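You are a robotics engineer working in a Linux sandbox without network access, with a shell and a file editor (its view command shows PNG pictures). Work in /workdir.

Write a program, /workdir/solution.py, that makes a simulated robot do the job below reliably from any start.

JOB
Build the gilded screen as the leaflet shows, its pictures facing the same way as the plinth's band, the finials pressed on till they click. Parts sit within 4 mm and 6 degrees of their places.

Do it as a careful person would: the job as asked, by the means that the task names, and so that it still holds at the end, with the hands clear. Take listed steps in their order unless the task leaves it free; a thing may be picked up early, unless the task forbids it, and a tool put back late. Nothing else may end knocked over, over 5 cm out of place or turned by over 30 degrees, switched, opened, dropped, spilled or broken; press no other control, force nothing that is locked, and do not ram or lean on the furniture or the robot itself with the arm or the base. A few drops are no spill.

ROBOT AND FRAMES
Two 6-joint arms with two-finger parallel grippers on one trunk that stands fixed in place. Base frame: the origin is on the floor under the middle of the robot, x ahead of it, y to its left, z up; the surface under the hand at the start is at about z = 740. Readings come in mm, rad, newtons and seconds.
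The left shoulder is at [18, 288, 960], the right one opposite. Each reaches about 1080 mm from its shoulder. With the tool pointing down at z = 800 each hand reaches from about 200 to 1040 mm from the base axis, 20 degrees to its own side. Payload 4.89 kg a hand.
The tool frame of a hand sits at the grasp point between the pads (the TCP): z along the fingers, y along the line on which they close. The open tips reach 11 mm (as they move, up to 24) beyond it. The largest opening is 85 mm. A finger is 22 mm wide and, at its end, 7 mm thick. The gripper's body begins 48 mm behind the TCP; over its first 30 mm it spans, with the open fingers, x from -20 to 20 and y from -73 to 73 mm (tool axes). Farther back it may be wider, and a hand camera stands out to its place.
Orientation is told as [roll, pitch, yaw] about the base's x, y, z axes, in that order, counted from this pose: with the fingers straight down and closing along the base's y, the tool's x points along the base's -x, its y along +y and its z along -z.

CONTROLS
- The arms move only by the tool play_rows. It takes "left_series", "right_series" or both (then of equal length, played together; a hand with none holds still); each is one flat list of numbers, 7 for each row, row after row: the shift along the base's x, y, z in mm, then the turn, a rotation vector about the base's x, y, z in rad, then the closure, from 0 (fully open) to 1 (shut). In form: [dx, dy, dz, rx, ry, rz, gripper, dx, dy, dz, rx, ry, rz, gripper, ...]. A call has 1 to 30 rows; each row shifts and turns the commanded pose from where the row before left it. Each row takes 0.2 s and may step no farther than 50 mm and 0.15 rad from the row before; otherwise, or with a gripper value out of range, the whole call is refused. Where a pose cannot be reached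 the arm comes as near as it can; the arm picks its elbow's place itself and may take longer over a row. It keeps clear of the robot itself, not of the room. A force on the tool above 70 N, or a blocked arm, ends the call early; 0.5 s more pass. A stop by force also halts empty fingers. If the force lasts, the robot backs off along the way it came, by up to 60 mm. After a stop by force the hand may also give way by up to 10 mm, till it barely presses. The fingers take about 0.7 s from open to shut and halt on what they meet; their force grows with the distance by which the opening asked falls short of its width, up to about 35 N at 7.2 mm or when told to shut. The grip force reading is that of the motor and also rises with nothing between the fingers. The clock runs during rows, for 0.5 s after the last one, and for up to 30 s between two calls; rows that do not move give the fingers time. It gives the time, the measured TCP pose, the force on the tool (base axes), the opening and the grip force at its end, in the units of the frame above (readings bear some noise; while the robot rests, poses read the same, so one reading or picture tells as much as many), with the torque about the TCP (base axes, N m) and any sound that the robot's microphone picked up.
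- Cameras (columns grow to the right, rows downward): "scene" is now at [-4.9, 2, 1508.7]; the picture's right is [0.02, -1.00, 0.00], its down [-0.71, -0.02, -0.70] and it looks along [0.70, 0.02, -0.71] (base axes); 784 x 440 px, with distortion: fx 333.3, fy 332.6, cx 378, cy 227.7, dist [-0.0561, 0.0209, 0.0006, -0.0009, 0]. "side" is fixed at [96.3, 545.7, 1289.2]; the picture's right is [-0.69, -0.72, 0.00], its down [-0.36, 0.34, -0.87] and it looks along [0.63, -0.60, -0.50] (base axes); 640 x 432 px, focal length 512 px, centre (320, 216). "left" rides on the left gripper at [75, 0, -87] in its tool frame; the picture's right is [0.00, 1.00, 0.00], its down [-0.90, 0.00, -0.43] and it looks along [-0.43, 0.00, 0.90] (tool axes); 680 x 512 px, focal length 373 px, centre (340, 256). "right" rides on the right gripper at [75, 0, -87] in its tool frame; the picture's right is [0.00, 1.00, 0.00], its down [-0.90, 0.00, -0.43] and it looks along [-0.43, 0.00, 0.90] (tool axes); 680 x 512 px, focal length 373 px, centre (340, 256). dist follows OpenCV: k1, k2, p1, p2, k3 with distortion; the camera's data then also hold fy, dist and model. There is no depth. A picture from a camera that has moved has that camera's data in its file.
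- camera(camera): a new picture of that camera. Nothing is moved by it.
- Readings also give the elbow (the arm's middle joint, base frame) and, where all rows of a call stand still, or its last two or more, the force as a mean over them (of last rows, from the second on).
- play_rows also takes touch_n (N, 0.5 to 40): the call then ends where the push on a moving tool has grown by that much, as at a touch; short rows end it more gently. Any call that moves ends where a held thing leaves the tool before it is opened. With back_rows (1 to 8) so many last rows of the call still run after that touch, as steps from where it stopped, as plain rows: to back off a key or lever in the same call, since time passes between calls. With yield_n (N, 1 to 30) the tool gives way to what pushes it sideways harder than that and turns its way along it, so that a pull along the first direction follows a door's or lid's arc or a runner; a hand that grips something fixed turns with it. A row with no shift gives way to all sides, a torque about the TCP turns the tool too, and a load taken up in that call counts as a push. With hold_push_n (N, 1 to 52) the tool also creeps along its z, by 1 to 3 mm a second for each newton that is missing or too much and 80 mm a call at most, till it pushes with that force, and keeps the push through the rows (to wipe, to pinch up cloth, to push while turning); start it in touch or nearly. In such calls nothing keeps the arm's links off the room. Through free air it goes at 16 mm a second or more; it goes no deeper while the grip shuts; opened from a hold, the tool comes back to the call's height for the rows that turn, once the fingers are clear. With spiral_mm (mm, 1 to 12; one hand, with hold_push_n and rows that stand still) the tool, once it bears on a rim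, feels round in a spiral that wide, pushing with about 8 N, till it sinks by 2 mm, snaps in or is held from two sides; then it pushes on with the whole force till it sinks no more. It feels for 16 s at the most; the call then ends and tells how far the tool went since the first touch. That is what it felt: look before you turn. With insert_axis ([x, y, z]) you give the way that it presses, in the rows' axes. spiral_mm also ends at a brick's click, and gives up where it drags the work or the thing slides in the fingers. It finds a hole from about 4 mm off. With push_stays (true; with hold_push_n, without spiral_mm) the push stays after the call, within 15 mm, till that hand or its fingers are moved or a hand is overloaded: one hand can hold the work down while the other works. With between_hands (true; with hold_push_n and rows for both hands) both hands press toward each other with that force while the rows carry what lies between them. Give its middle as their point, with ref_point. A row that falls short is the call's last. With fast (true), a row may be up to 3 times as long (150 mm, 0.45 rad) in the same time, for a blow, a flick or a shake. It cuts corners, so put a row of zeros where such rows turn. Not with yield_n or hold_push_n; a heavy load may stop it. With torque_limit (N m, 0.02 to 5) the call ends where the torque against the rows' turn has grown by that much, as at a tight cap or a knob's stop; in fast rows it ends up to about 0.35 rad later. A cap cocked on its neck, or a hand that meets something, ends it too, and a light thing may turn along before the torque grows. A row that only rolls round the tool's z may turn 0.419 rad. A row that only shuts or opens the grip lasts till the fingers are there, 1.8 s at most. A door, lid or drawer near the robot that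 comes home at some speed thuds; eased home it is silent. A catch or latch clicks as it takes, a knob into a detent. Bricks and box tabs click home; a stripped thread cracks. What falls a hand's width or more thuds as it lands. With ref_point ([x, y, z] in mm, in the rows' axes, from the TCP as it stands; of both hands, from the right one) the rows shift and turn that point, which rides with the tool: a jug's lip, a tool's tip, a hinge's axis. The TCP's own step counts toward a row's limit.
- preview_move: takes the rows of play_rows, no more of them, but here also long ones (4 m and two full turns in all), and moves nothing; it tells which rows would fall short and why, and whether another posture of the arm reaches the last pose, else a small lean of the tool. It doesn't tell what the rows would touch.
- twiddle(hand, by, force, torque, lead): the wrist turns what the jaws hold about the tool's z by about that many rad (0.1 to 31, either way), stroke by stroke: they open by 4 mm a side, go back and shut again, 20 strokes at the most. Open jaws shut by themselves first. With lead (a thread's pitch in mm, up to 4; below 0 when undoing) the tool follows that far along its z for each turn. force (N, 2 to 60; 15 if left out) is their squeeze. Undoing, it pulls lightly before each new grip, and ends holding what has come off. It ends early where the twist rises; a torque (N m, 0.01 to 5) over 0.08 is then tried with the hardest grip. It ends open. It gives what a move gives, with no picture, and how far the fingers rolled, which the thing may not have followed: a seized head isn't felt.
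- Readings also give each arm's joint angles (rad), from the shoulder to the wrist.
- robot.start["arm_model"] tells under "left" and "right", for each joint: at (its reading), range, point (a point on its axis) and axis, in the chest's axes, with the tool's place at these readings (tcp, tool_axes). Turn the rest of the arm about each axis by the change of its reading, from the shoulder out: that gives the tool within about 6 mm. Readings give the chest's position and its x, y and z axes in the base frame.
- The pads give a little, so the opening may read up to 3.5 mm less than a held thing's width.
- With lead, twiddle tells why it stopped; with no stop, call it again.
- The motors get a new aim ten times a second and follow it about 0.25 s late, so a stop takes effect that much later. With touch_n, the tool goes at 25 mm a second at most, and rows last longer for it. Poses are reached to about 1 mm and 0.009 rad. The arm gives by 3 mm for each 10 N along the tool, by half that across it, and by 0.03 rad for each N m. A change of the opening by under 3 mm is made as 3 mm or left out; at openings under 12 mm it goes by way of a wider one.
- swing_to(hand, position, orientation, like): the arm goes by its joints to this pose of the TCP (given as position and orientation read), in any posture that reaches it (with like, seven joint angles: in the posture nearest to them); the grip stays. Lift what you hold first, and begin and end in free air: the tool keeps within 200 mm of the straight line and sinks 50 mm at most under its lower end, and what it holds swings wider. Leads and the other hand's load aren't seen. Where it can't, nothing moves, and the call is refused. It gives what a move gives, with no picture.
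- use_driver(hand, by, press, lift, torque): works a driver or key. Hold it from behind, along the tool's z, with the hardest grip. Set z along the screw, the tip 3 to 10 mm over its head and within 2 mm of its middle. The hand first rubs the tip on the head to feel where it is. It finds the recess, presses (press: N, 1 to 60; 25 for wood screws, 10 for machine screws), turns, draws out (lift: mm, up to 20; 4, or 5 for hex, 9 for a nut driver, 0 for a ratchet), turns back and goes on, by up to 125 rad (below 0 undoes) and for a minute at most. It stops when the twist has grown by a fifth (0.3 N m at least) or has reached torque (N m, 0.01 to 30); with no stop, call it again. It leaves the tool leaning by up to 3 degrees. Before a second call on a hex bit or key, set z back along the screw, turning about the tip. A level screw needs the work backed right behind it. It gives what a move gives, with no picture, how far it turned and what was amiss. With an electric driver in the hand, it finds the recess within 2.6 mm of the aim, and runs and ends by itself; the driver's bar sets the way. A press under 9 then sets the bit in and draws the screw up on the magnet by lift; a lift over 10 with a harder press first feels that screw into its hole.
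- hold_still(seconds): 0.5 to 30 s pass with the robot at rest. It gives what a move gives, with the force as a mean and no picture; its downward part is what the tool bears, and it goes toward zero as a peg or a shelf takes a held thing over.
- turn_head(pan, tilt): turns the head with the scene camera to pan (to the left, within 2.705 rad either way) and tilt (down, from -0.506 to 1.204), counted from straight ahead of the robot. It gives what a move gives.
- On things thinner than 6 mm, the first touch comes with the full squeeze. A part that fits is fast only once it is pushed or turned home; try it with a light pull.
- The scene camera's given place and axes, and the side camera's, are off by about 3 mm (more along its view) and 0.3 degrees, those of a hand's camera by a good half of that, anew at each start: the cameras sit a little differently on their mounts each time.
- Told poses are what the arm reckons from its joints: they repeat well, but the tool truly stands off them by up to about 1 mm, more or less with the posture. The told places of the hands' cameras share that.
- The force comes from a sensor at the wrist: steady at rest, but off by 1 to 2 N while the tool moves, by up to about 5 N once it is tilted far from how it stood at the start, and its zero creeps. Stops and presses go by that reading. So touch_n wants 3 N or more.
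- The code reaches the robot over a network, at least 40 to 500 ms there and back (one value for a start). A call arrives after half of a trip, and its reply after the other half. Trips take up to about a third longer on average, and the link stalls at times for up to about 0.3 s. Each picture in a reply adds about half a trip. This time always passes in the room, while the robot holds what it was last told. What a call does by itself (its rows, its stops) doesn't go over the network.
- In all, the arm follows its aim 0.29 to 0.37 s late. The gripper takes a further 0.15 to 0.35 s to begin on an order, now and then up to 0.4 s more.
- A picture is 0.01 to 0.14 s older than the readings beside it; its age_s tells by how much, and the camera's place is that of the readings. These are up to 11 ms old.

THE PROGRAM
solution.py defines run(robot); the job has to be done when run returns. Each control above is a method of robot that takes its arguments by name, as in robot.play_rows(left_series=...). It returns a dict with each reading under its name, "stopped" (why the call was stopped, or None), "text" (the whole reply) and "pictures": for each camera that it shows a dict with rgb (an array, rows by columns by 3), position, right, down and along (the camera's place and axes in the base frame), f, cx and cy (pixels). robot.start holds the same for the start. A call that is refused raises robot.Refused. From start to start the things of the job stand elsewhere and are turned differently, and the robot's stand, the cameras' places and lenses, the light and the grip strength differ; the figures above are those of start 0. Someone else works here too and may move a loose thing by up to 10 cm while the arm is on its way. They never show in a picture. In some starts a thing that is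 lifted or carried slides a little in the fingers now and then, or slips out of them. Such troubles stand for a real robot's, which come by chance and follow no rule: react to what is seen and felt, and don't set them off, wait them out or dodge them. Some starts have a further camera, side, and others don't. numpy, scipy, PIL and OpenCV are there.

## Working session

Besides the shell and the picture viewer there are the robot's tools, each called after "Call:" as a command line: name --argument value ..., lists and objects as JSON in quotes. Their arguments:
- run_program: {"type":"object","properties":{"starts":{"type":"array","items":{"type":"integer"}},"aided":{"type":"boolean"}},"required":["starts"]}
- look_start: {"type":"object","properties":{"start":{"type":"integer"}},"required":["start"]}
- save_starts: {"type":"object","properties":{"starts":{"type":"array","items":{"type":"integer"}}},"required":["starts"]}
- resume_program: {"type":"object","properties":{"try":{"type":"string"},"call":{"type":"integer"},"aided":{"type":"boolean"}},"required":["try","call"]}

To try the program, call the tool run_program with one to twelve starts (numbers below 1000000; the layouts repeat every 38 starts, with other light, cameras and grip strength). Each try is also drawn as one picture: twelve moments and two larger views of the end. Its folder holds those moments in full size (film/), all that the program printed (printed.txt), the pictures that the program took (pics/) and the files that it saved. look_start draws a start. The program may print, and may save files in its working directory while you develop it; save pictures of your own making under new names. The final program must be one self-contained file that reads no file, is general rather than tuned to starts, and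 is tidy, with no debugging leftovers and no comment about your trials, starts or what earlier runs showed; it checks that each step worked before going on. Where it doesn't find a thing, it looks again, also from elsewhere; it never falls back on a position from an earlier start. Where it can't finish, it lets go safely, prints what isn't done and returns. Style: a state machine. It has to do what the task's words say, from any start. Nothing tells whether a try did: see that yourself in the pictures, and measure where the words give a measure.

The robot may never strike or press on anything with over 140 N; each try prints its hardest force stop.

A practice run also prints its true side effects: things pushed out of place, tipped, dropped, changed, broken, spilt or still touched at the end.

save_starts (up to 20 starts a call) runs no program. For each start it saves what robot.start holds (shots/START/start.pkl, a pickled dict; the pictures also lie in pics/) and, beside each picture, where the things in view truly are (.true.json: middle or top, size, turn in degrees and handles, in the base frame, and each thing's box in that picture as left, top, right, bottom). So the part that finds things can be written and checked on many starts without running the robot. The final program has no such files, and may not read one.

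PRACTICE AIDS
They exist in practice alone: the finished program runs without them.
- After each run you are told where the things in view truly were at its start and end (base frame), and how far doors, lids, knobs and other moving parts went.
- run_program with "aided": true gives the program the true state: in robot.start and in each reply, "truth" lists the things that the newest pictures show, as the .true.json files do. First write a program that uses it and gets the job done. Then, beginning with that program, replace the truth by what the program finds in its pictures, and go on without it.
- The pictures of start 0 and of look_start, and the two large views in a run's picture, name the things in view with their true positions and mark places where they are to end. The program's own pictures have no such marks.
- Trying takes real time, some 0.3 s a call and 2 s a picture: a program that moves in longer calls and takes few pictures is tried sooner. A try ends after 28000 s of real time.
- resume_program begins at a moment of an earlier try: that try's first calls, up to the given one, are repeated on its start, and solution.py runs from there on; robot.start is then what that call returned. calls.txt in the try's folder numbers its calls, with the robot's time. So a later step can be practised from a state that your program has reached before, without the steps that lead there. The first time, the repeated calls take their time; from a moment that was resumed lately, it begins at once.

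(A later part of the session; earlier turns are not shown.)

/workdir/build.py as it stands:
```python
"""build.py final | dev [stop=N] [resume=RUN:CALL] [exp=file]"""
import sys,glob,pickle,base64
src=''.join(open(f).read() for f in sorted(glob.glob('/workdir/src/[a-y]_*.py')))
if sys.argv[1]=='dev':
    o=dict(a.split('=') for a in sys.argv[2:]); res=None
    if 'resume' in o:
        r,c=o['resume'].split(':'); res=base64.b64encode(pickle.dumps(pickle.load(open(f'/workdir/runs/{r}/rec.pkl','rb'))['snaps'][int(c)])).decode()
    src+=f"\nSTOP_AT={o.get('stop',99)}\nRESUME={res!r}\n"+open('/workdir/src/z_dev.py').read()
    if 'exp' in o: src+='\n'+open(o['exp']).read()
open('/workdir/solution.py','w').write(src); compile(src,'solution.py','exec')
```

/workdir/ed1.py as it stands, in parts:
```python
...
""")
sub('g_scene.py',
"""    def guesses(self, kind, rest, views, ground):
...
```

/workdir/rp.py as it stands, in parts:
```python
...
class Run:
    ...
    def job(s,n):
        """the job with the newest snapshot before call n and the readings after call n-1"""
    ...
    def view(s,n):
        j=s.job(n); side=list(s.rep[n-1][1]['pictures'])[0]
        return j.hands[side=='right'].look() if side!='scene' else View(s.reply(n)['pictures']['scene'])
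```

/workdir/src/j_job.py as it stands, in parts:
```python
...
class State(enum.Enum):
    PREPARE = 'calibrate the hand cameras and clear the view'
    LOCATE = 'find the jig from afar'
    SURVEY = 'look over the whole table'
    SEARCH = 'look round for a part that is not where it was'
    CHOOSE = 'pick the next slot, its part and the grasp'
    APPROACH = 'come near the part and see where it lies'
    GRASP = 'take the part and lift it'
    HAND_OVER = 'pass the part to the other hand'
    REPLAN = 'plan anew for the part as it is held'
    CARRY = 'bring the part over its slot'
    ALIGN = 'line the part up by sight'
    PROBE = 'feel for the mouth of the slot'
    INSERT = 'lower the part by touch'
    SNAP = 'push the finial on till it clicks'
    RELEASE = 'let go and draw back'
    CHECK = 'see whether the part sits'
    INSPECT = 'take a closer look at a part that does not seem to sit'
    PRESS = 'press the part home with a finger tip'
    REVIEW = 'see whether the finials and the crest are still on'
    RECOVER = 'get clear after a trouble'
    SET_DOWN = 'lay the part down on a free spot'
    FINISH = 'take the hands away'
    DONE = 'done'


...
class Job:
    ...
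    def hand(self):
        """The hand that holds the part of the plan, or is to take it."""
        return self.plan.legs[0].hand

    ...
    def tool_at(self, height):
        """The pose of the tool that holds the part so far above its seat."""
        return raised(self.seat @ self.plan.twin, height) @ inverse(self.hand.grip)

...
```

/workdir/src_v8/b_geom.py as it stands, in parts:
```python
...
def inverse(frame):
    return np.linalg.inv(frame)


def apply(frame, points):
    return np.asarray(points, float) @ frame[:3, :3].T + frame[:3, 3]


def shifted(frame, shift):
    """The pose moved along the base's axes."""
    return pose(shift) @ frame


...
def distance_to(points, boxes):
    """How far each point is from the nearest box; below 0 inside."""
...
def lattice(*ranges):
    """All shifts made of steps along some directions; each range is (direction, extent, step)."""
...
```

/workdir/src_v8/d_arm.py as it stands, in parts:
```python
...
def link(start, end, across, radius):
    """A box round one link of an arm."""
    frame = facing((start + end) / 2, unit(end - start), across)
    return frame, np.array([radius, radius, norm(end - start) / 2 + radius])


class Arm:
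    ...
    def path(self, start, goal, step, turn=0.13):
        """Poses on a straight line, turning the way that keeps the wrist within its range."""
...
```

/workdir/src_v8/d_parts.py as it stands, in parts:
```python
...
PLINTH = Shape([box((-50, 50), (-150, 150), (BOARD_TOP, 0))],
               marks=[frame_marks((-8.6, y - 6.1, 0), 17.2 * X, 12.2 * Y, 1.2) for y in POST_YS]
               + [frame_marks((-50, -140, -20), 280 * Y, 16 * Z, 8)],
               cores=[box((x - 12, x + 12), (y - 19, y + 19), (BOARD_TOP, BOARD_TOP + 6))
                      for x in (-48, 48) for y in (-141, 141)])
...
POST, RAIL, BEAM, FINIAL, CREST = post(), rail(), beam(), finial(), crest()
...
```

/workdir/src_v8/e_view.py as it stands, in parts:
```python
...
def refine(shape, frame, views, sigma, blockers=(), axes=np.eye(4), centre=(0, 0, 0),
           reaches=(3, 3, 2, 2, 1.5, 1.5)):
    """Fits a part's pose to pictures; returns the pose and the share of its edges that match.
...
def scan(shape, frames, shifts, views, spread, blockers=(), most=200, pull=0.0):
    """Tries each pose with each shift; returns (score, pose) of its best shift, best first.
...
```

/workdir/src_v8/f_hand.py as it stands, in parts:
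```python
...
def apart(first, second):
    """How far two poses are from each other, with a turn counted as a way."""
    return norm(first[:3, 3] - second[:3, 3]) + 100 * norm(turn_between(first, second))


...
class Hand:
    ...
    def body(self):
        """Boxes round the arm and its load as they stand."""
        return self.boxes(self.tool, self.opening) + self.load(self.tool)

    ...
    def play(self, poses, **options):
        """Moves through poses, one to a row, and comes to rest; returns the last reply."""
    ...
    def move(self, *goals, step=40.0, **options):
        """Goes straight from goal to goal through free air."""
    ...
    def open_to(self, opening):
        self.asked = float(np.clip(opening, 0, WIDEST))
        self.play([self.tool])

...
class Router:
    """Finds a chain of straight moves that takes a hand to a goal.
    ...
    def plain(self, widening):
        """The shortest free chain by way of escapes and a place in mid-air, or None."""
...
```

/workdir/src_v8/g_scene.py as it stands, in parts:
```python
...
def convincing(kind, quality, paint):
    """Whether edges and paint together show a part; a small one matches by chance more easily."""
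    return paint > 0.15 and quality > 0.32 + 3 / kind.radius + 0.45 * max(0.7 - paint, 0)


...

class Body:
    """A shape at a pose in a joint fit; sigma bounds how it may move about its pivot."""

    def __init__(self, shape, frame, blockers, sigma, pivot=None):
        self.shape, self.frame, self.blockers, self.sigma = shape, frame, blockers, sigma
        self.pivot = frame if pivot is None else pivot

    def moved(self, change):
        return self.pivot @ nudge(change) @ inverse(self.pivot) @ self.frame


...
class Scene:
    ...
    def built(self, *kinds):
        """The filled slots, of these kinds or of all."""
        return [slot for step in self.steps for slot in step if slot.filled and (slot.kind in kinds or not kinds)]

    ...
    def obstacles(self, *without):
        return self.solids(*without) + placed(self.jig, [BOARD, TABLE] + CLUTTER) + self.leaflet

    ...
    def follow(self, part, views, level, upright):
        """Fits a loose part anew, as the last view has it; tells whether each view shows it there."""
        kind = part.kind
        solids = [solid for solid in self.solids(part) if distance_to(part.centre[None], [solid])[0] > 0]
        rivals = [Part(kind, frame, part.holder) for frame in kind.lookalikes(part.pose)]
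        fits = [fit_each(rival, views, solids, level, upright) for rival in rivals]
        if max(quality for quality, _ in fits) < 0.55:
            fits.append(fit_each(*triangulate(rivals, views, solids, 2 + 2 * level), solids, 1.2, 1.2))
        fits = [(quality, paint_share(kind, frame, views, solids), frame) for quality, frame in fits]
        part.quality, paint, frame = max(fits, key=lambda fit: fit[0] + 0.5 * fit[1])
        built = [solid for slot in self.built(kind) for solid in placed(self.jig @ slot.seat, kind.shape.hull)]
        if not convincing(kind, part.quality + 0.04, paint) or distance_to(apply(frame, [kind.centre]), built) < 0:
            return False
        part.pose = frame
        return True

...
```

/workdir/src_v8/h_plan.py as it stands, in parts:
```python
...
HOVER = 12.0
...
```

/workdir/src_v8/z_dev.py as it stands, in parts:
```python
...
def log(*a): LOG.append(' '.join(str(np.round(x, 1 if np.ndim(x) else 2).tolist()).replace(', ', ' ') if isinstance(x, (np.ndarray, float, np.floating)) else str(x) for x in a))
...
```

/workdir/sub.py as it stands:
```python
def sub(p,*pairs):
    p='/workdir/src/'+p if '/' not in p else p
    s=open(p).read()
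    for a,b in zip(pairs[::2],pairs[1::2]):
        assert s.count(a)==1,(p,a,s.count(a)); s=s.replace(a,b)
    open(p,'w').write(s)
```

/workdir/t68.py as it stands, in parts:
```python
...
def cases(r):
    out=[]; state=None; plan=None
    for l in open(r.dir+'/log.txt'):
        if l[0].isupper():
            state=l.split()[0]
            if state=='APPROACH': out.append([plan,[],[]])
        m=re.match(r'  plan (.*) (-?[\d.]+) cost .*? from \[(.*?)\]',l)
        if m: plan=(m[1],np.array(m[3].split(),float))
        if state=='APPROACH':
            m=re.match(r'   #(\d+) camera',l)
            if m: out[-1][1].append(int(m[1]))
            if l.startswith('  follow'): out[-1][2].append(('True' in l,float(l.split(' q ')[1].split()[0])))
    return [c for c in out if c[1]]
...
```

View /workdir/v/o.png

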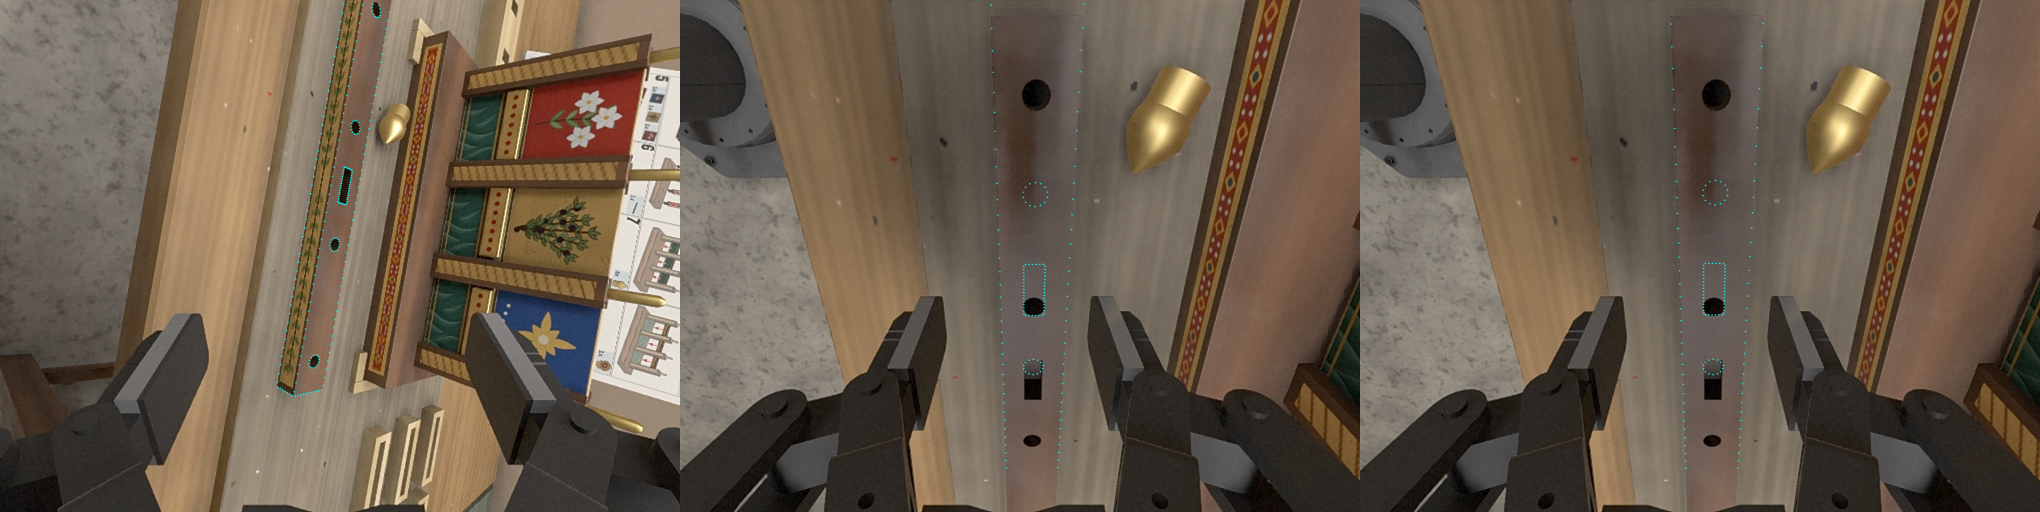

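```bash
cd /workdir && cat > t79.py <<'EOF'
import glob,re,collections,numpy as np
D=collections.defaultdict(list)
for f in sorted(glob.glob('runs/0[12]*/log.txt')):
    if int(f[5:8])<14: continue
    kind=None; st=None
    for l in open(f):
        if re.match(r'[A-Z_]+ call',l): st=l.split()[0]
        m=re.match(r'  plan (.*?) -?\d',l)
        if m: kind=m[1]
        m=re.match(r'  follow (.*) (True|False) q (\S+)',l)
        if m: D['follow '+st[:4],m[1][-5:],m[2]].append((float(m[3]),f[5:-8]))
        m=re.match(r'  measure (\d) q (\S+)',l)
        if m and kind: D['meas '+st[:4],kind[-5:],''].append((float(m[2]),f[5:-8]))
        m=re.match(r'  inhand q (\S+)',l)
        if m and kind: D['inhand',kind[-5:],''].append((float(m[1]),f[5:-8]))
for k in sorted(D,key=lambda k:(k[1],k[0])):
    v=sorted(D[k]); q=[a for a,_ in v]
    if k[2]=='False' or len(v)<5: continue
    print(k,len(v),np.percentile(q,[5,25,50,90]).round(2),[(a,b.replace('_start',':')) for a,b in v[:4]])
EOF
python t79.py
```

```text
('follow APPR', 'beam', 'True') 93 [0.58 0.74 0.81 0.91] [(0.45, '023:168'), (0.46, '024:168'), (0.52, '017:18'), (0.54, '017:11')]
('follow SEAR', 'beam', 'True') 46 [0.5  0.63 0.72 0.82] [(0.42, '018:27'), (0.46, '018:21'), (0.5, '016:6'), (0.5, '018:58')]
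('follow SURV', 'beam', 'True') 78 [0.45 0.66 0.73 0.8 ] [(0.37, '022:124'), (0.38, '016:7'), (0.39, '017:19'), (0.4, '018:22')]
('meas ALIG', 'beam', '') 102 [0.48 0.76 0.81 0.85] [(0.46, '023:168'), (0.46, '024:168'), (0.47, '024:168'), (0.48, '023:168')]
('meas CHEC', 'beam', '') 43 [0.73 0.76 0.79 0.83] [(0.71, '020:142'), (0.71, '020:151'), (0.73, '022:127'), (0.74, '022:149')]
('follow APPR', 'crest', 'True') 88 [0.6  0.66 0.7  0.75] [(0.47, '014:0'), (0.53, '014:0'), (0.56, '022:149'), (0.59, '014:0')]
('follow SEAR', 'crest', 'True') 22 [0.42 0.5  0.56 0.64] [(0.41, '023:160'), (0.42, '016:6'), (0.44, '020:142'), (0.45, '022:123')]
('follow SURV', 'crest', 'True') 100 [0.44 0.5  0.57 0.72] [(0.4, '016:5'), (0.43, '016:6'), (0.43, '018:23'), (0.43, '018:23')]
('meas ALIG', 'crest', '') 103 [0.5  0.56 0.63 0.7 ] [(0.42, '014:0'), (0.43, '014:0'), (0.45, '014:0'), (0.47, '023:146')]
('meas CHEC', 'crest', '') 50 [0.52 0.6  0.68 0.76] [(0.43, '014:0'), (0.47, '021:142'), (0.52, '021:142'), (0.52, '021:142')]
('meas INSP', 'crest', '') 8 [0.61 0.66 0.68 0.71] [(0.61, '021:142'), (0.62, '021:142'), (0.67, '021:142'), (0.67, '021:142')]
('meas REVI', 'crest', '') 115 [0.59 0.67 0.72 0.79] [(0.53, '021:142'), (0.58, '021:142'), (0.58, '023:168'), (0.59, '021:142')]
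('follow APPR', 'inial', 'True') 453 [0.55 0.63 0.69 0.79] [(0.38, '018:27'), (0.39, '016:8'), (0.44, '017:16'), (0.44, '022:147')]
('follow SEAR', 'inial', 'True') 84 [0.43 0.63 0.68 0.75] [(0.38, '018:21'), (0.4, '018:21'), (0.42, '018:21'), (0.42, '018:22')]
('follow SURV', 'inial', 'True') 297 [0.44 0.62 0.68 0.77] [(0.38, '016:6'), (0.38, '018:24'), (0.39, '018:22'), (0.39, '018:27')]
('meas ALIG', 'inial', '') 345 [0.57 0.63 0.67 0.74] [(0.54, '016:2'), (0.54, '018:63'), (0.54, '018:63'), (0.54, '020:151')]
('meas CHEC', 'inial', '') 169 [0.56 0.61 0.66 0.73] [(0.25, '020:142'), (0.42, '020:121'), (0.48, '020:151'), (0.52, '018:63')]
('follow APPR', 'panel', 'True') 611 [0.55 0.61 0.66 0.75] [(0.37, '022:123'), (0.44, '020:142'), (0.47, '016:6'), (0.49, '022:123')]
('follow SEAR', 'panel', 'True') 37 [0.4  0.46 0.53 0.65] [(0.36, '020:142'), (0.38, '020:142'), (0.41, '016:7'), (0.42, '017:17')]
('follow SURV', 'panel', 'True') 241 [0.4  0.5  0.58 0.72] [(0.34, '022:123'), (0.34, '022:123'), (0.35, '022:123'), (0.38, '017:19')]
('meas ALIG', 'panel', '') 651 [0.6  0.66 0.69 0.76] [(0.53, '022:123'), (0.55, '023:146'), (0.55, '023:146'), (0.55, '023:160')]
('meas CHEC', 'panel', '') 293 [0.46 0.5  0.55 0.7 ] [(0.38, '020:150'), (0.38, '023:163'), (0.39, '022:120'), (0.41, '023:124')]
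('follow APPR', 'post', 'True') 454 [0.53 0.6  0.65 0.77] [(0.44, '018:24'), (0.47, '017:11'), (0.49, '017:18'), (0.49, '020:142')]
('follow SURV', 'post', 'True') 79 [0.42 0.5  0.56 0.64] [(0.39, '019:76'), (0.4, '017:14'), (0.42, '016:5'), (0.42, '018:24')]
('meas ALIG', 'post', '') 488 [0.59 0.64 0.66 0.69] [(0.48, '016:7'), (0.49, '022:124'), (0.51, '016:7'), (0.51, '022:124')]
('meas CHEC', 'post', '') 219 [0.59 0.63 0.66 0.71] [(0.54, '020:142'), (0.56, '020:142'), (0.56, '022:127'), (0.57, '022:147')]
('follow APPR', 'rail', 'True') 383 [0.49 0.55 0.59 0.67] [(0.41, '017:18'), (0.42, '016:2'), (0.42, '022:127'), (0.42, '022:127')]
('follow SEAR', 'rail', 'True') 19 [0.42 0.53 0.58 0.64] [(0.39, '023:124'), (0.42, '022:124'), (0.49, '023:124'), (0.52, '016:7')]
('follow SURV', 'rail', 'True') 127 [0.43 0.51 0.56 0.68] [(0.39, '017:14'), (0.39, '017:17'), (0.4, '017:17'), (0.41, '017:19')]
('inhand', 'rail', '') 22 [0.53 0.57 0.63 0.71] [(0.5, '023:153'), (0.53, '022:119'), (0.54, '020:142'), (0.55, '016:1')]
('meas ALIG', 'rail', '') 302 [0.51 0.57 0.61 0.68] [(0.41, '018:27'), (0.41, '018:27'), (0.44, '018:27'), (0.46, '018:27')]
('meas CHEC', 'rail', '') 147 [0.58 0.62 0.65 0.74] [(0.19, '022:123'), (0.4, '022:123'), (0.52, '023:123'), (0.55, '020:142')]
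```

```bash
cd /workdir && export OMP_NUM_THREADS=1 && cat > ed3.py <<'EOF'
from sub import sub
sub('g_scene.py',
'''class Body:
''','''def lies_farther_along(shape, frame, view, solids):
    """Whether a view shows a long part better elsewhere along its length, where its long edges match alike."""
    rival = scan(shape, [frame], lattice((frame[:3, 1], 110, 1)), [view], 0.8, solids)[0][1]
    here, there = (refine(shape, start, [view], [1] * 3 + [1e-3] * 3, solids)[1] for start in (frame, rival))
    return apart(frame, rival) > 5 and there > here + 0.1


class Body:
''',
'''        if not convincing(kind, part.quality + 0.04, paint) or distance_to(apply(frame, [kind.centre]), built) < 0:
            return False
''','''        if (not convincing(kind, part.quality + 0.04, paint) or distance_to(apply(frame, [kind.centre]), built) < 0
                or kind is BEAM and lies_farther_along(kind.shape, frame, views[-1], solids)):
            return False
''')
EOF
python ed3.py && cat > t80.py <<'EOF'
from rp import *
import re
def test(name,calls):
    r=Run(name); j=r.job(calls[0]); sc=j.scene; part=[p for p in sc.parts if p.kind is BEAM]
    if not part: return
    part=part[0]; vs=[]
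    for n in calls:
        vs.append(r.view(n)); ok=sc.follow(part,vs,1.2 if len(vs)>1 else 3,1.2)
        print(name,n,ok,round(part.quality,2),OUT[-1:] ,flush=True); OUT.clear()
        if not ok: break
OUT=[]
def lies_farther_along(shape, frame, view, solids):
    rival = scan(shape, [frame], lattice((frame[:3, 1], 110, 1)), [view], 0.8, solids)[0][1]
    here, there = (refine(shape, start, [view], [1] * 3 + [1e-3] * 3, solids)[1] for start in (frame, rival))
    OUT.append(np.round([apart(frame,rival),here,there],2).tolist())
    return apart(frame, rival) > 5 and there > here + 0.1
import dv; dv.lies_farther_along=lies_farther_along
for f in sorted(glob.glob('runs/0[12]*/log.txt'))[::-1]:
    if int(f[5:8])<17: continue
    L=open(f).read().split('\n'); calls=[]; st=''
    for i,l in enumerate(L):
        if re.match(r'[A-Z_]+ call',l):
            if calls and st=='APPROACH':
                try: test(f[5:-8],calls)
                except Exception as e: print(f,'exc',repr(e)[:80])
            st=l.split()[0]; calls=[]
        m=re.match(r'   #(\d+) camera',l)
        if m: last=int(m[1])
        if l.startswith('  follow beam'): calls.append(last)
EOF
timeout 550 python t80.py | awk '{printf "%s | ", $0} NR%2==0{print ""}' | cut -c1-150
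```

```text
024_start168 3 True 0.9 [[0.0, 0.9, 0.9]] | 024_start168 6 False 0.46 [[49.0, 0.47, 0.76]] | 
024_start168 199 True 0.84 [[0.0, 0.84, 0.84]] | 024_start168 202 True 0.83 [[0.0, 0.83, 0.83]] | 
023_start169 456 True 0.72 [[0.0, 0.72, 0.72]] | 023_start169 459 True 0.71 [[0.0, 0.7, 0.7]] | 
023_start168 463 True 0.91 [[0.0, 0.91, 0.91]] | 023_start168 466 False 0.45 [[49.0, 0.46, 0.77]] | 
023_start168 528 True 0.83 [[0.0, 0.83, 0.83]] | 023_start168 531 True 0.82 [[0.0, 0.82, 0.82]] | 
023_start167 426 True 0.88 [[0.0, 0.88, 0.88]] | 023_start167 429 True 0.82 [[0.0, 0.82, 0.82]] | 
023_start166 439 True 0.85 [[0.0, 0.85, 0.85]] | 023_start166 442 True 0.8 [[0.0, 0.81, 0.81]] | 
023_start164 496 True 0.81 [[0.0, 0.81, 0.81]] | 023_start164 499 True 0.78 [[0.0, 0.78, 0.78]] | 
023_start163 495 True 0.83 [[0.0, 0.83, 0.83]] | 023_start163 498 True 0.59 [[3.0, 0.59, 0.76]] | 
023_start160 476 True 0.88 [[0.0, 0.88, 0.88]] | 023_start160 479 True 0.75 [[0.0, 0.75, 0.75]] | 
023_start154 473 True 0.82 [[0.0, 0.82, 0.82]] | 023_start154 476 True 0.76 [[0.0, 0.76, 0.76]] | 
023_start153 466 True 0.94 [[0.0, 0.94, 0.94]] | 023_start153 469 True 0.76 [[0.0, 0.76, 0.76]] | 
023_start146 449 True 0.73 [[0.0, 0.73, 0.73]] | 023_start146 452 True 0.57 [[0.0, 0.58, 0.58]] | 
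023_start124 471 True 0.86 [[0.0, 0.86, 0.86]] | 023_start124 474 True 0.74 [[0.0, 0.73, 0.73]] | 
023_start123 467 True 0.94 [[0.0, 0.94, 0.94]] | 023_start123 470 True 0.81 [[0.0, 0.83, 0.83]] | 
022_start149 468 True 0.83 [[0.0, 0.83, 0.83]] | 022_start149 471 True 0.69 [[0.0, 0.79, 0.79]] | 
022_start148 480 True 0.91 [[0.0, 0.91, 0.91]] | 022_start148 483 True 0.83 [[0.0, 0.83, 0.83]] | 
022_start147 437 True 0.74 [[0.0, 0.74, 0.74]] | 022_start147 440 True 0.68 [[0.0, 0.7, 0.7]] | 
022_start144 441 True 0.86 [[0.0, 0.86, 0.86]] | 022_start144 444 True 0.76 [[0.0, 0.77, 0.77]] | 
022_start143 552 True 0.82 [[0.0, 0.82, 0.82]] | 022_start143 555 True 0.81 [[0.0, 0.82, 0.82]] | 
022_start138 463 True 0.9 [[0.0, 0.9, 0.9]] | 022_start138 466 True 0.82 [[0.0, 0.82, 0.82]] | 
022_start127 470 True 0.82 [[0.0, 0.82, 0.82]] | 022_start127 473 True 0.59 [[2.0, 0.78, 0.79]] | 
022_start123 648 True 0.93 [[0.0, 0.93, 0.93]] | 022_start123 651 True 0.83 [[0.0, 0.83, 0.83]] | 
022_start123 672 True 0.78 [[0.0, 0.78, 0.78]] | 022_start123 675 True 0.73 [[0.0, 0.73, 0.73]] | 
022_start120 465 True 0.64 [[0.0, 0.64, 0.64]] | 022_start120 468 True 0.64 [[0.0, 0.83, 0.83]] | 
022_start119 472 True 0.84 [[0.0, 0.84, 0.84]] | 022_start119 475 True 0.69 [[0.0, 0.77, 0.77]] | 
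020_start151 455 True 0.76 [[0.0, 0.76, 0.76]] | 020_start151 458 False 0.05 [] | 
020_start151 475 True 0.84 [[0.0, 0.83, 0.83]] | 020_start151 478 True 0.82 [[0.0, 0.82, 0.82]] | 
020_start150 441 True 0.8 [[0.0, 0.8, 0.8]] | 020_start150 444 True 0.8 [[0.0, 0.86, 0.86]] | 
020_start145 486 True 0.87 [[0.0, 0.87, 0.87]] | 020_start145 489 True 0.82 [[0.0, 0.86, 0.86]] | 
020_start142 534 True 0.72 [[0.0, 0.71, 0.71]] | 020_start142 537 True 0.65 [[0.0, 0.66, 0.66]] | 
020_start121 475 True 0.9 [[0.0, 0.9, 0.9]] | 020_start121 478 True 0.82 [[0.0, 0.82, 0.82]] | 
020_start118 436 True 0.84 [[0.0, 0.84, 0.84]] | 020_start118 439 True 0.83 [[0.0, 0.85, 0.85]] | 
020_start117 467 True 0.83 [[0.0, 0.82, 0.82]] | 020_start117 470 True 0.79 [[0.0, 0.79, 0.79]] | 
020_start114 450 True 0.9 [[0.0, 0.9, 0.9]] | 020_start114 453 True 0.82 [[0.0, 0.82, 0.82]] | 
018_start63 567 True 0.82 [[0.0, 0.82, 0.82]] | 018_start63 570 True 0.74 [[0.0, 0.75, 0.75]] | 
018_start27 727 True 0.92 [[0.0, 0.92, 0.92]] | 018_start27 730 True 0.7 [[1.0, 0.71, 0.71]] | 
017_start18 664 True 0.81 [[0.0, 0.81, 0.81]] | 017_start18 667 True 0.7 [[0.0, 0.7, 0.7]] | 
017_start16 490 True 0.89 [[0.0, 0.88, 0.88]] | 017_start16 493 True 0.74 [[0.0, 0.74, 0.74]] | 
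017_start15 436 True 0.91 [[0.0, 0.91, 0.91]] | 017_start15 439 True 0.81 [[0.0, 0.81, 0.81]] | 
017_start12 471 True 0.86 [[0.0, 0.86, 0.86]] | 017_start12 474 True 0.78 [[0.0, 0.78, 0.78]] | 
017_start11 501 True 0.73 [[0.0, 0.71, 0.71]] | 017_start11 504 True 0.72 [[0.0, 0.76, 0.76]] | 
```

```bash
cd /workdir && python build.py dev resume=023_start123:685 stop=19
```

```text
(no output)
```

Call:
resume_program --try "023_start123" --call 685

```text
start 123: the program ran to its end; ended at 2029 s after 29 calls; force stops 0; side effects: none; picture: runs/025_start123/film.png
truly, at the start (base frame, mm): grooved post middle [644.0, 465.0, 848.0], turned -90.0 degrees; grooved post middle [644.0, 410.0, 848.0], turned -90.0 degrees; grooved post middle [644.0, 355.0, 848.0], turned -90.0 degrees; grooved post middle [644.0, 300.0, 848.0], turned -90.0 degrees; short green panel middle [604.0, -240.0, 776.0], turned -90.0 degrees; gilded rail middle [681.0, 381.0, 760.0], turned 82.0 degrees; short green panel middle [549.0, -140.0, 776.0], turned -90.0 degrees; gilded rail middle [499.0, 332.0, 760.0], turned 22.0 degrees; short green panel middle [549.0, -240.0, 776.0], turned -90.0 degrees; gilded rail middle [503.0, 401.0, 760.0], turned -107.0 degrees; lily panel middle [659.0, -240.0, 792.0], turned -90.0 degrees; olive panel middle [604.0, -140.0, 792.0], turned -90.0 degrees; star panel middle [659.0, -140.0, 792.0], turned -90.0 degrees; top beam middle [429.0, 131.0, 761.0], turned 97.0 degrees; sun crest middle [489.0, -240.0, 789.0], turned -90.0 degrees; acorn finial middle [403.0, 535.0, 750.0], turned 112.0 degrees
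truly, at the end (base frame, mm): grooved post middle [564.0, 146.0, 852.0], turned -90.0 degrees; grooved post middle [564.0, 228.0, 852.0], turned -90.0 degrees; grooved post middle [564.0, -18.0, 852.0], turned -91.0 degrees; grooved post middle [564.0, 64.0, 852.0], turned -90.0 degrees; short green panel middle [563.0, 23.0, 802.0], turned -90.0 degrees; gilded rail middle [564.0, 187.0, 830.0], turned -90.0 degrees; short green panel middle [564.0, 105.0, 802.0], turned -90.0 degrees; gilded rail middle [565.0, 104.0, 830.0], turned -90.0 degrees; short green panel middle [564.0, 188.0, 802.0], turned -91.0 degrees; gilded rail middle [564.0, 23.0, 830.0], turned 90.0 degrees; lily panel middle [565.0, 188.0, 874.0], turned -90.0 degrees; olive panel middle [565.0, 105.0, 874.0], turned -90.0 degrees; star panel middle [565.0, 22.0, 874.0], turned -90.0 degrees; top beam middle [563.0, 105.0, 921.0], turned -90.0 degrees; sun crest middle [564.0, 106.0, 951.0], turned -89.0 degrees; acorn finial middle [564.0, 64.0, 948.0], turned -24.0 degrees
built 19 calls 29 t 2028 real 106 cpu 12 MB 156
```

```bash
cd /workdir && grep -A60 -m1 "^ALIGN" runs/025_start123/log.txt | cut -c1-170; python build.py dev resume=023_start160:529 stop=16
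```

```text
ALIGN call 17 t 2006.0 real 59
   #18 camera {'camera': 'left'}
   #19 camera {'camera': 'right'}
  measure 2 q 0.55 off [-29.5 -0.5 24.6 0.5 -1.3 -0.1] moved [-0.5 1.1 1.1 0.7 -1.7 -0.3] anchor [-0.1 0.4] jig [562.4 106.1 782.0 0.1] 2s
   #20 l 10 rows [31.0 1.0 -9.0] {'touch_n': 8} -> [563.9 98.8 999.4] F [-1.7 1.7 -0.4] w 7.5  
   #21 camera {'camera': 'left'}
   #22 camera {'camera': 'right'}
  lock False [0.0 0.0 0.0]
  measure 2 q 0.6 off [-0.3 -0.5 15.5 -0.4 -0.6 -0.3] moved [0.2 -0.5 -0.1 -0.6 -0.5 -0.1] anchor [0.1 0.3] jig [562.3 106.1 782.0 0.1] 1s
   #23 l 2 rows [1.0 0.0 0.0] {'touch_n': 8} -> [565.0 98.5 999.7] F [-1.5 1.1 -0.9] w 7.5  
PROBE call 23 t 2015.7 real 75
   #24 l 12 rows [0.0 0.0 -10.0] {'touch_n': 5} -> [565.5 99.1 989.5] F [-0.9 1.8 -0.4] w 7.5  
INSERT call 24 t 2019.0 real 85
   #25 l 13 rows [0.0 0.0 -11.0] {'touch_n': 5} -> [565.5 98.9 985.4] F [-1.7 1.9 0.8] w 7.5 stopped in row 10 (left hand): touch 
RELEASE call 25 t 2021.8 real 95
   #26 l 2 rows [0.0 0.0 0.0]  -> [565.5 98.9 985.4] F [-1.8 2.0 0.0] w 17.2  
   #27 l 17 rows [2.9 -18.1 69.6] {'touch_n': 8} -> [568.3 80.8 1054.0] F [-1.3 1.7 -0.9] w 17.2  
CHECK call 27 t 2027.9 real 103
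   #28 camera {'camera': 'left'}
   #29 camera {'camera': 'right'}
  lock False [0.0 0.0 0.0]
  measure 2 q 0.58 off [-0.2 0.6 0.1 0.2 0.1 2.2] moved [-0.6 0.7 0.2 0.2 0.1 2.1] anchor [-0.6 0.1] jig [562.4 106.1 782.0 0.1] 1s
  paint 1.0
CHOOSE call 29 t 2027.9 real 106
```

Call:
resume_program --try "023_start160" --call 529

```text
start 160: the program ran to its end; ended at 1325 s after 28 calls; force stops 0; side effects: none; picture: runs/026_start160/film.png
truly, at the start (base frame, mm): grooved post middle [694.0, 465.0, 848.0], turned -90.0 degrees; grooved post middle [694.0, 410.0, 848.0], turned -90.0 degrees; grooved post middle [694.0, 355.0, 848.0], turned -90.0 degrees; grooved post middle [694.0, 300.0, 848.0], turned -90.0 degrees; short green panel middle [654.0, -240.0, 776.0], turned -90.0 degrees; gilded rail middle [578.0, 340.0, 760.0], turned -72.0 degrees; short green panel middle [599.0, -140.0, 776.0], turned -90.0 degrees; gilded rail middle [740.0, 502.0, 760.0], turned 3.0 degrees; short green panel middle [599.0, -240.0, 776.0], turned -90.0 degrees; gilded rail middle [790.0, 400.0, 748.0], turned -19.0 degrees; lily panel middle [709.0, -240.0, 792.0], turned -90.0 degrees; olive panel middle [654.0, -140.0, 792.0], turned -90.0 degrees; star panel middle [709.0, -140.0, 792.0], turned -90.0 degrees; top beam middle [512.0, 3.0, 761.0], turned -99.0 degrees; sun crest middle [539.0, -240.0, 789.0], turned -90.0 degrees; acorn finial middle [454.0, 539.0, 750.0], turned 52.0 degrees
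truly, at the end (base frame, mm): grooved post middle [615.0, -18.0, 852.0], turned -90.0 degrees; grooved post middle [615.0, 64.0, 852.0], turned -90.0 degrees; grooved post middle [614.0, 228.0, 852.0], turned -90.0 degrees; grooved post middle [615.0, 146.0, 852.0], turned -90.0 degrees; short green panel middle [615.0, 23.0, 802.0], turned -90.0 degrees; gilded rail middle [615.0, 186.0, 830.0], turned -90.0 degrees; short green panel middle [614.0, 105.0, 802.0], turned -90.0 degrees; gilded rail middle [615.0, 22.0, 830.0], turned -90.0 degrees; short green panel middle [615.0, 188.0, 802.0], turned -89.0 degrees; gilded rail middle [615.0, 105.0, 830.0], turned 90.0 degrees; lily panel middle [614.0, 187.0, 874.0], turned -90.0 degrees; olive panel middle [615.0, 106.0, 874.0], turned -89.0 degrees; star panel middle [615.0, 23.0, 874.0], turned -90.0 degrees; top beam middle [615.0, 105.0, 921.0], turned -90.0 degrees; sun crest middle [540.0, -240.0, 789.0], turned -90.0 degrees; acorn finial middle [454.0, 539.0, 750.0], turned 52.0 degrees
built 16 calls 28 t 1324 real 116 cpu 15 MB 167
```

```bash
cd /workdir && grep -A60 -m1 "^ALIGN" runs/026_start160/log.txt | cut -c1-170
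```

```text
ALIGN call 15 t 1302.6 real 67
   #16 camera {'camera': 'right'}
   #17 camera {'camera': 'left'}
  measure 2 q 0.67 off [0.1 0.3 23.8 -2.0 0.5] moved [0.2 0.2 -0.6 -1.1 -1.5 0.1] anchor [0.1 -0.1] jig [614.6 105.1 781.9 0.2] 1s
   #18 r 3 rows [1.0 -1.0 -7.0] {'touch_n': 8} -> [599.6 63.4 974.3] F [3.2 -0.5 0.6] w 20.7  
   #19 camera {'camera': 'right'}
   #20 camera {'camera': 'left'}
  measure 2 q 0.67 off [0.4 0.4 15.5 1.2 -0.7] moved [-0.1 -0.0 -0.2 0.5 1.0 -0.0] anchor [0.1 -0.2] jig [613.9 105.0 781.9 0.2] 1s
   #21 r 2 rows [-1.0 0.0 0.0] {'touch_n': 8} -> [598.7 63.2 974.4] F [3.8 -0.3 0.8] w 20.7  
PROBE call 21 t 1309.6 real 82
   #22 r 12 rows [0.0 0.0 -10.0] {'touch_n': 5} -> [598.7 63.3 964.7] F [3.8 -0.7 0.3] w 20.7  
INSERT call 22 t 1312.8 real 87
   #23 r 13 rows [0.0 0.0 -11.0] {'touch_n': 5} -> [598.6 63.4 960.2] F [3.9 -0.6 2.4] w 20.7 stopped in row 9 (right hand): touch 
SNAP call 23 t 1315.2 real 95
   #24 r 16 rows [0.0 0.0 -14.0] {'touch_n': 20} -> [598.0 63.3 958.8] F [4.5 -0.1 2.6] w 20.7 stopped in row 14 (right hand): touch {'heard': 'snap'}
RELEASE call 24 t 1318.7 real 107
   #25 r 2 rows [0.0 0.0 0.0]  -> [598.0 63.6 957.9] F [3.9 -0.8 0.1] w 29.6  
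   #26 r 17 rows [-67.4 -0.5 23.9] {'touch_n': 8} -> [531.1 63.4 983.7] F [4.5 -1.0 0.1] w 29.6  
CHECK call 26 t 1324.5 real 113
   #27 camera {'camera': 'right'}
   #28 camera {'camera': 'left'}
  measure 2 q 0.6 off [0.2 0.4 0.6 -0.4 -0.4] moved [0.4 0.0 0.4 0.3 -0.5 -0.1] anchor [0.0 -0.3] jig [614.1 105.0 781.9 0.1] 1s
  paint 1.0
CHOOSE call 28 t 1324.5 real 116
```

```bash
cd /workdir && cat > t81.py <<'EOF'
import glob,re
for f in sorted(glob.glob('runs/0*/log.txt')):
    st=None; L=open(f).read().split('\n'); last=''; z0=None
    for i,l in enumerate(L):
        if re.match(r'[A-Z_]+ call',l): st=l.split()[0]
        if l.startswith('   #'): last=l
        if 'TROUBLE' in l and ('slipped' in l or 'left the tool' in l): print(f[5:-8],st,l[10:40],'|',re.sub(r' F \[.*?\]','',last[3:170]))
EOF
python t81.py; cat x4.py | head -40
```

```text
016_start6 GRASP the left hand fell short of it | #207 l 7 rows [0.0 0.0 40.0]  -> [745.4 260.4 944.9] w 8.0 stopped in row 6 (left hand): the held thing left the tool 
018_start21 CARRY the green panel slipped out of | #162 r 12 rows [-41.0 424.0 17.0]  -> [665.8 106.5 1013.0] w 0.0 stopped in row 11 (right hand): the held thing left the tool {'heard': 'thud'}
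022_start123 GRASP the left hand fell short of it | #56 l 7 rows [0.0 0.0 40.0]  -> [642.5 301.6 946.4] w 8.1 stopped in row 6 (left hand): the held thing left the tool 
022_start123 GRASP the beam slipped out of the le | #655 l 7 rows [0.0 0.0 40.0]  -> [431.0 129.8 822.6] w 0.0 stopped in row 7 (left hand): the held thing left the tool 
022_start124 GRASP the left hand fell short of it | #88 l 7 rows [0.0 0.0 40.0]  -> [842.5 254.0 947.9] w 8.0 stopped in row 7 (left hand): the held thing left the tool 
022_start146 GRASP the left hand fell short of it | #58 l 7 rows [0.0 0.0 40.0]  -> [742.7 258.8 944.4] w 7.9 stopped in row 6 (left hand): the held thing left the tool 
023_start124 GRASP the post slipped out of the le | #58 l 7 rows [0.0 0.0 40.0]  -> [841.6 368.6 947.8] w 8.0 stopped in row 7 (left hand): the held thing left the tool 
def before(job): job.link.popped = True
```

```bash
cd /workdir && cat > x5.py <<'EOF'
def before(job):
    rng = np.random.default_rng(int(abs(sum(job.link.readings['left_position'])) * 10))
    drops = set(rng.choice([1, 3, 5, 8, 10, 11, 12, 13, 15, 18], 2, replace=False).tolist()); biased = set(); now = {}
    log('DROPS', sorted(drops))
    probe, carry = job.probe, job.carry
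    def probe2():
        slot = job.plan.slot
        if slot not in biased and rng.random() < 0.4:
            bias = np.array([rng.choice([-3, -2, 2, 3]), rng.choice([-1, 0, 0, 1]), 0.]); log('  BIAS', slot.kind.name, bias)
            job.hand.move(shifted(job.hand.tool, bias), step=1); job.seat = shifted(job.seat, bias)
        biased.add(slot)
        return probe()
    def carry2():
        n = len(job.scene.built())
        if n in drops:
            drops.discard(n); hand = job.hand; slot = job.plan.slot; job.seat = job.scene.jig @ slot.seat
            goal = shifted(job.tool_at(slot.kind.stroke + HOVER), -slot.kind.peek * job.seat[:3, 0])
            chain = Router(hand, goal, job.scene.obstacles() + hand.other.body()).plain(0.1)
            if chain:
                way = [p for a, b in zip([hand.tool] + chain, chain) for p in hand.arm.path(a, b, 25)]
                ok = [i for i, p in enumerate(way) if distance_to(apply(inverse(job.scene.jig) @ p @ hand.grip, [slot.kind.centre]) * (1, 1, 0), PLINTH.hull)[0] > 25]
                if ok:
                    hand.play(way[:rng.choice(ok) + 1]); log('  DROP', slot.kind.name, apply(inverse(job.scene.jig) @ hand.tool @ hand.grip, slot.kind.centre))
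                    part, hand.part = hand.part, None
                    hand.open_to(hand.opening + 12); hand.play([hand.tool] * 2); hand.part = part; hand.open_to(0)
        return carry()
    job.probe, job.carry = probe2, carry2
EOF
python build.py dev exp=x5.py
```

```text
(no output)
```

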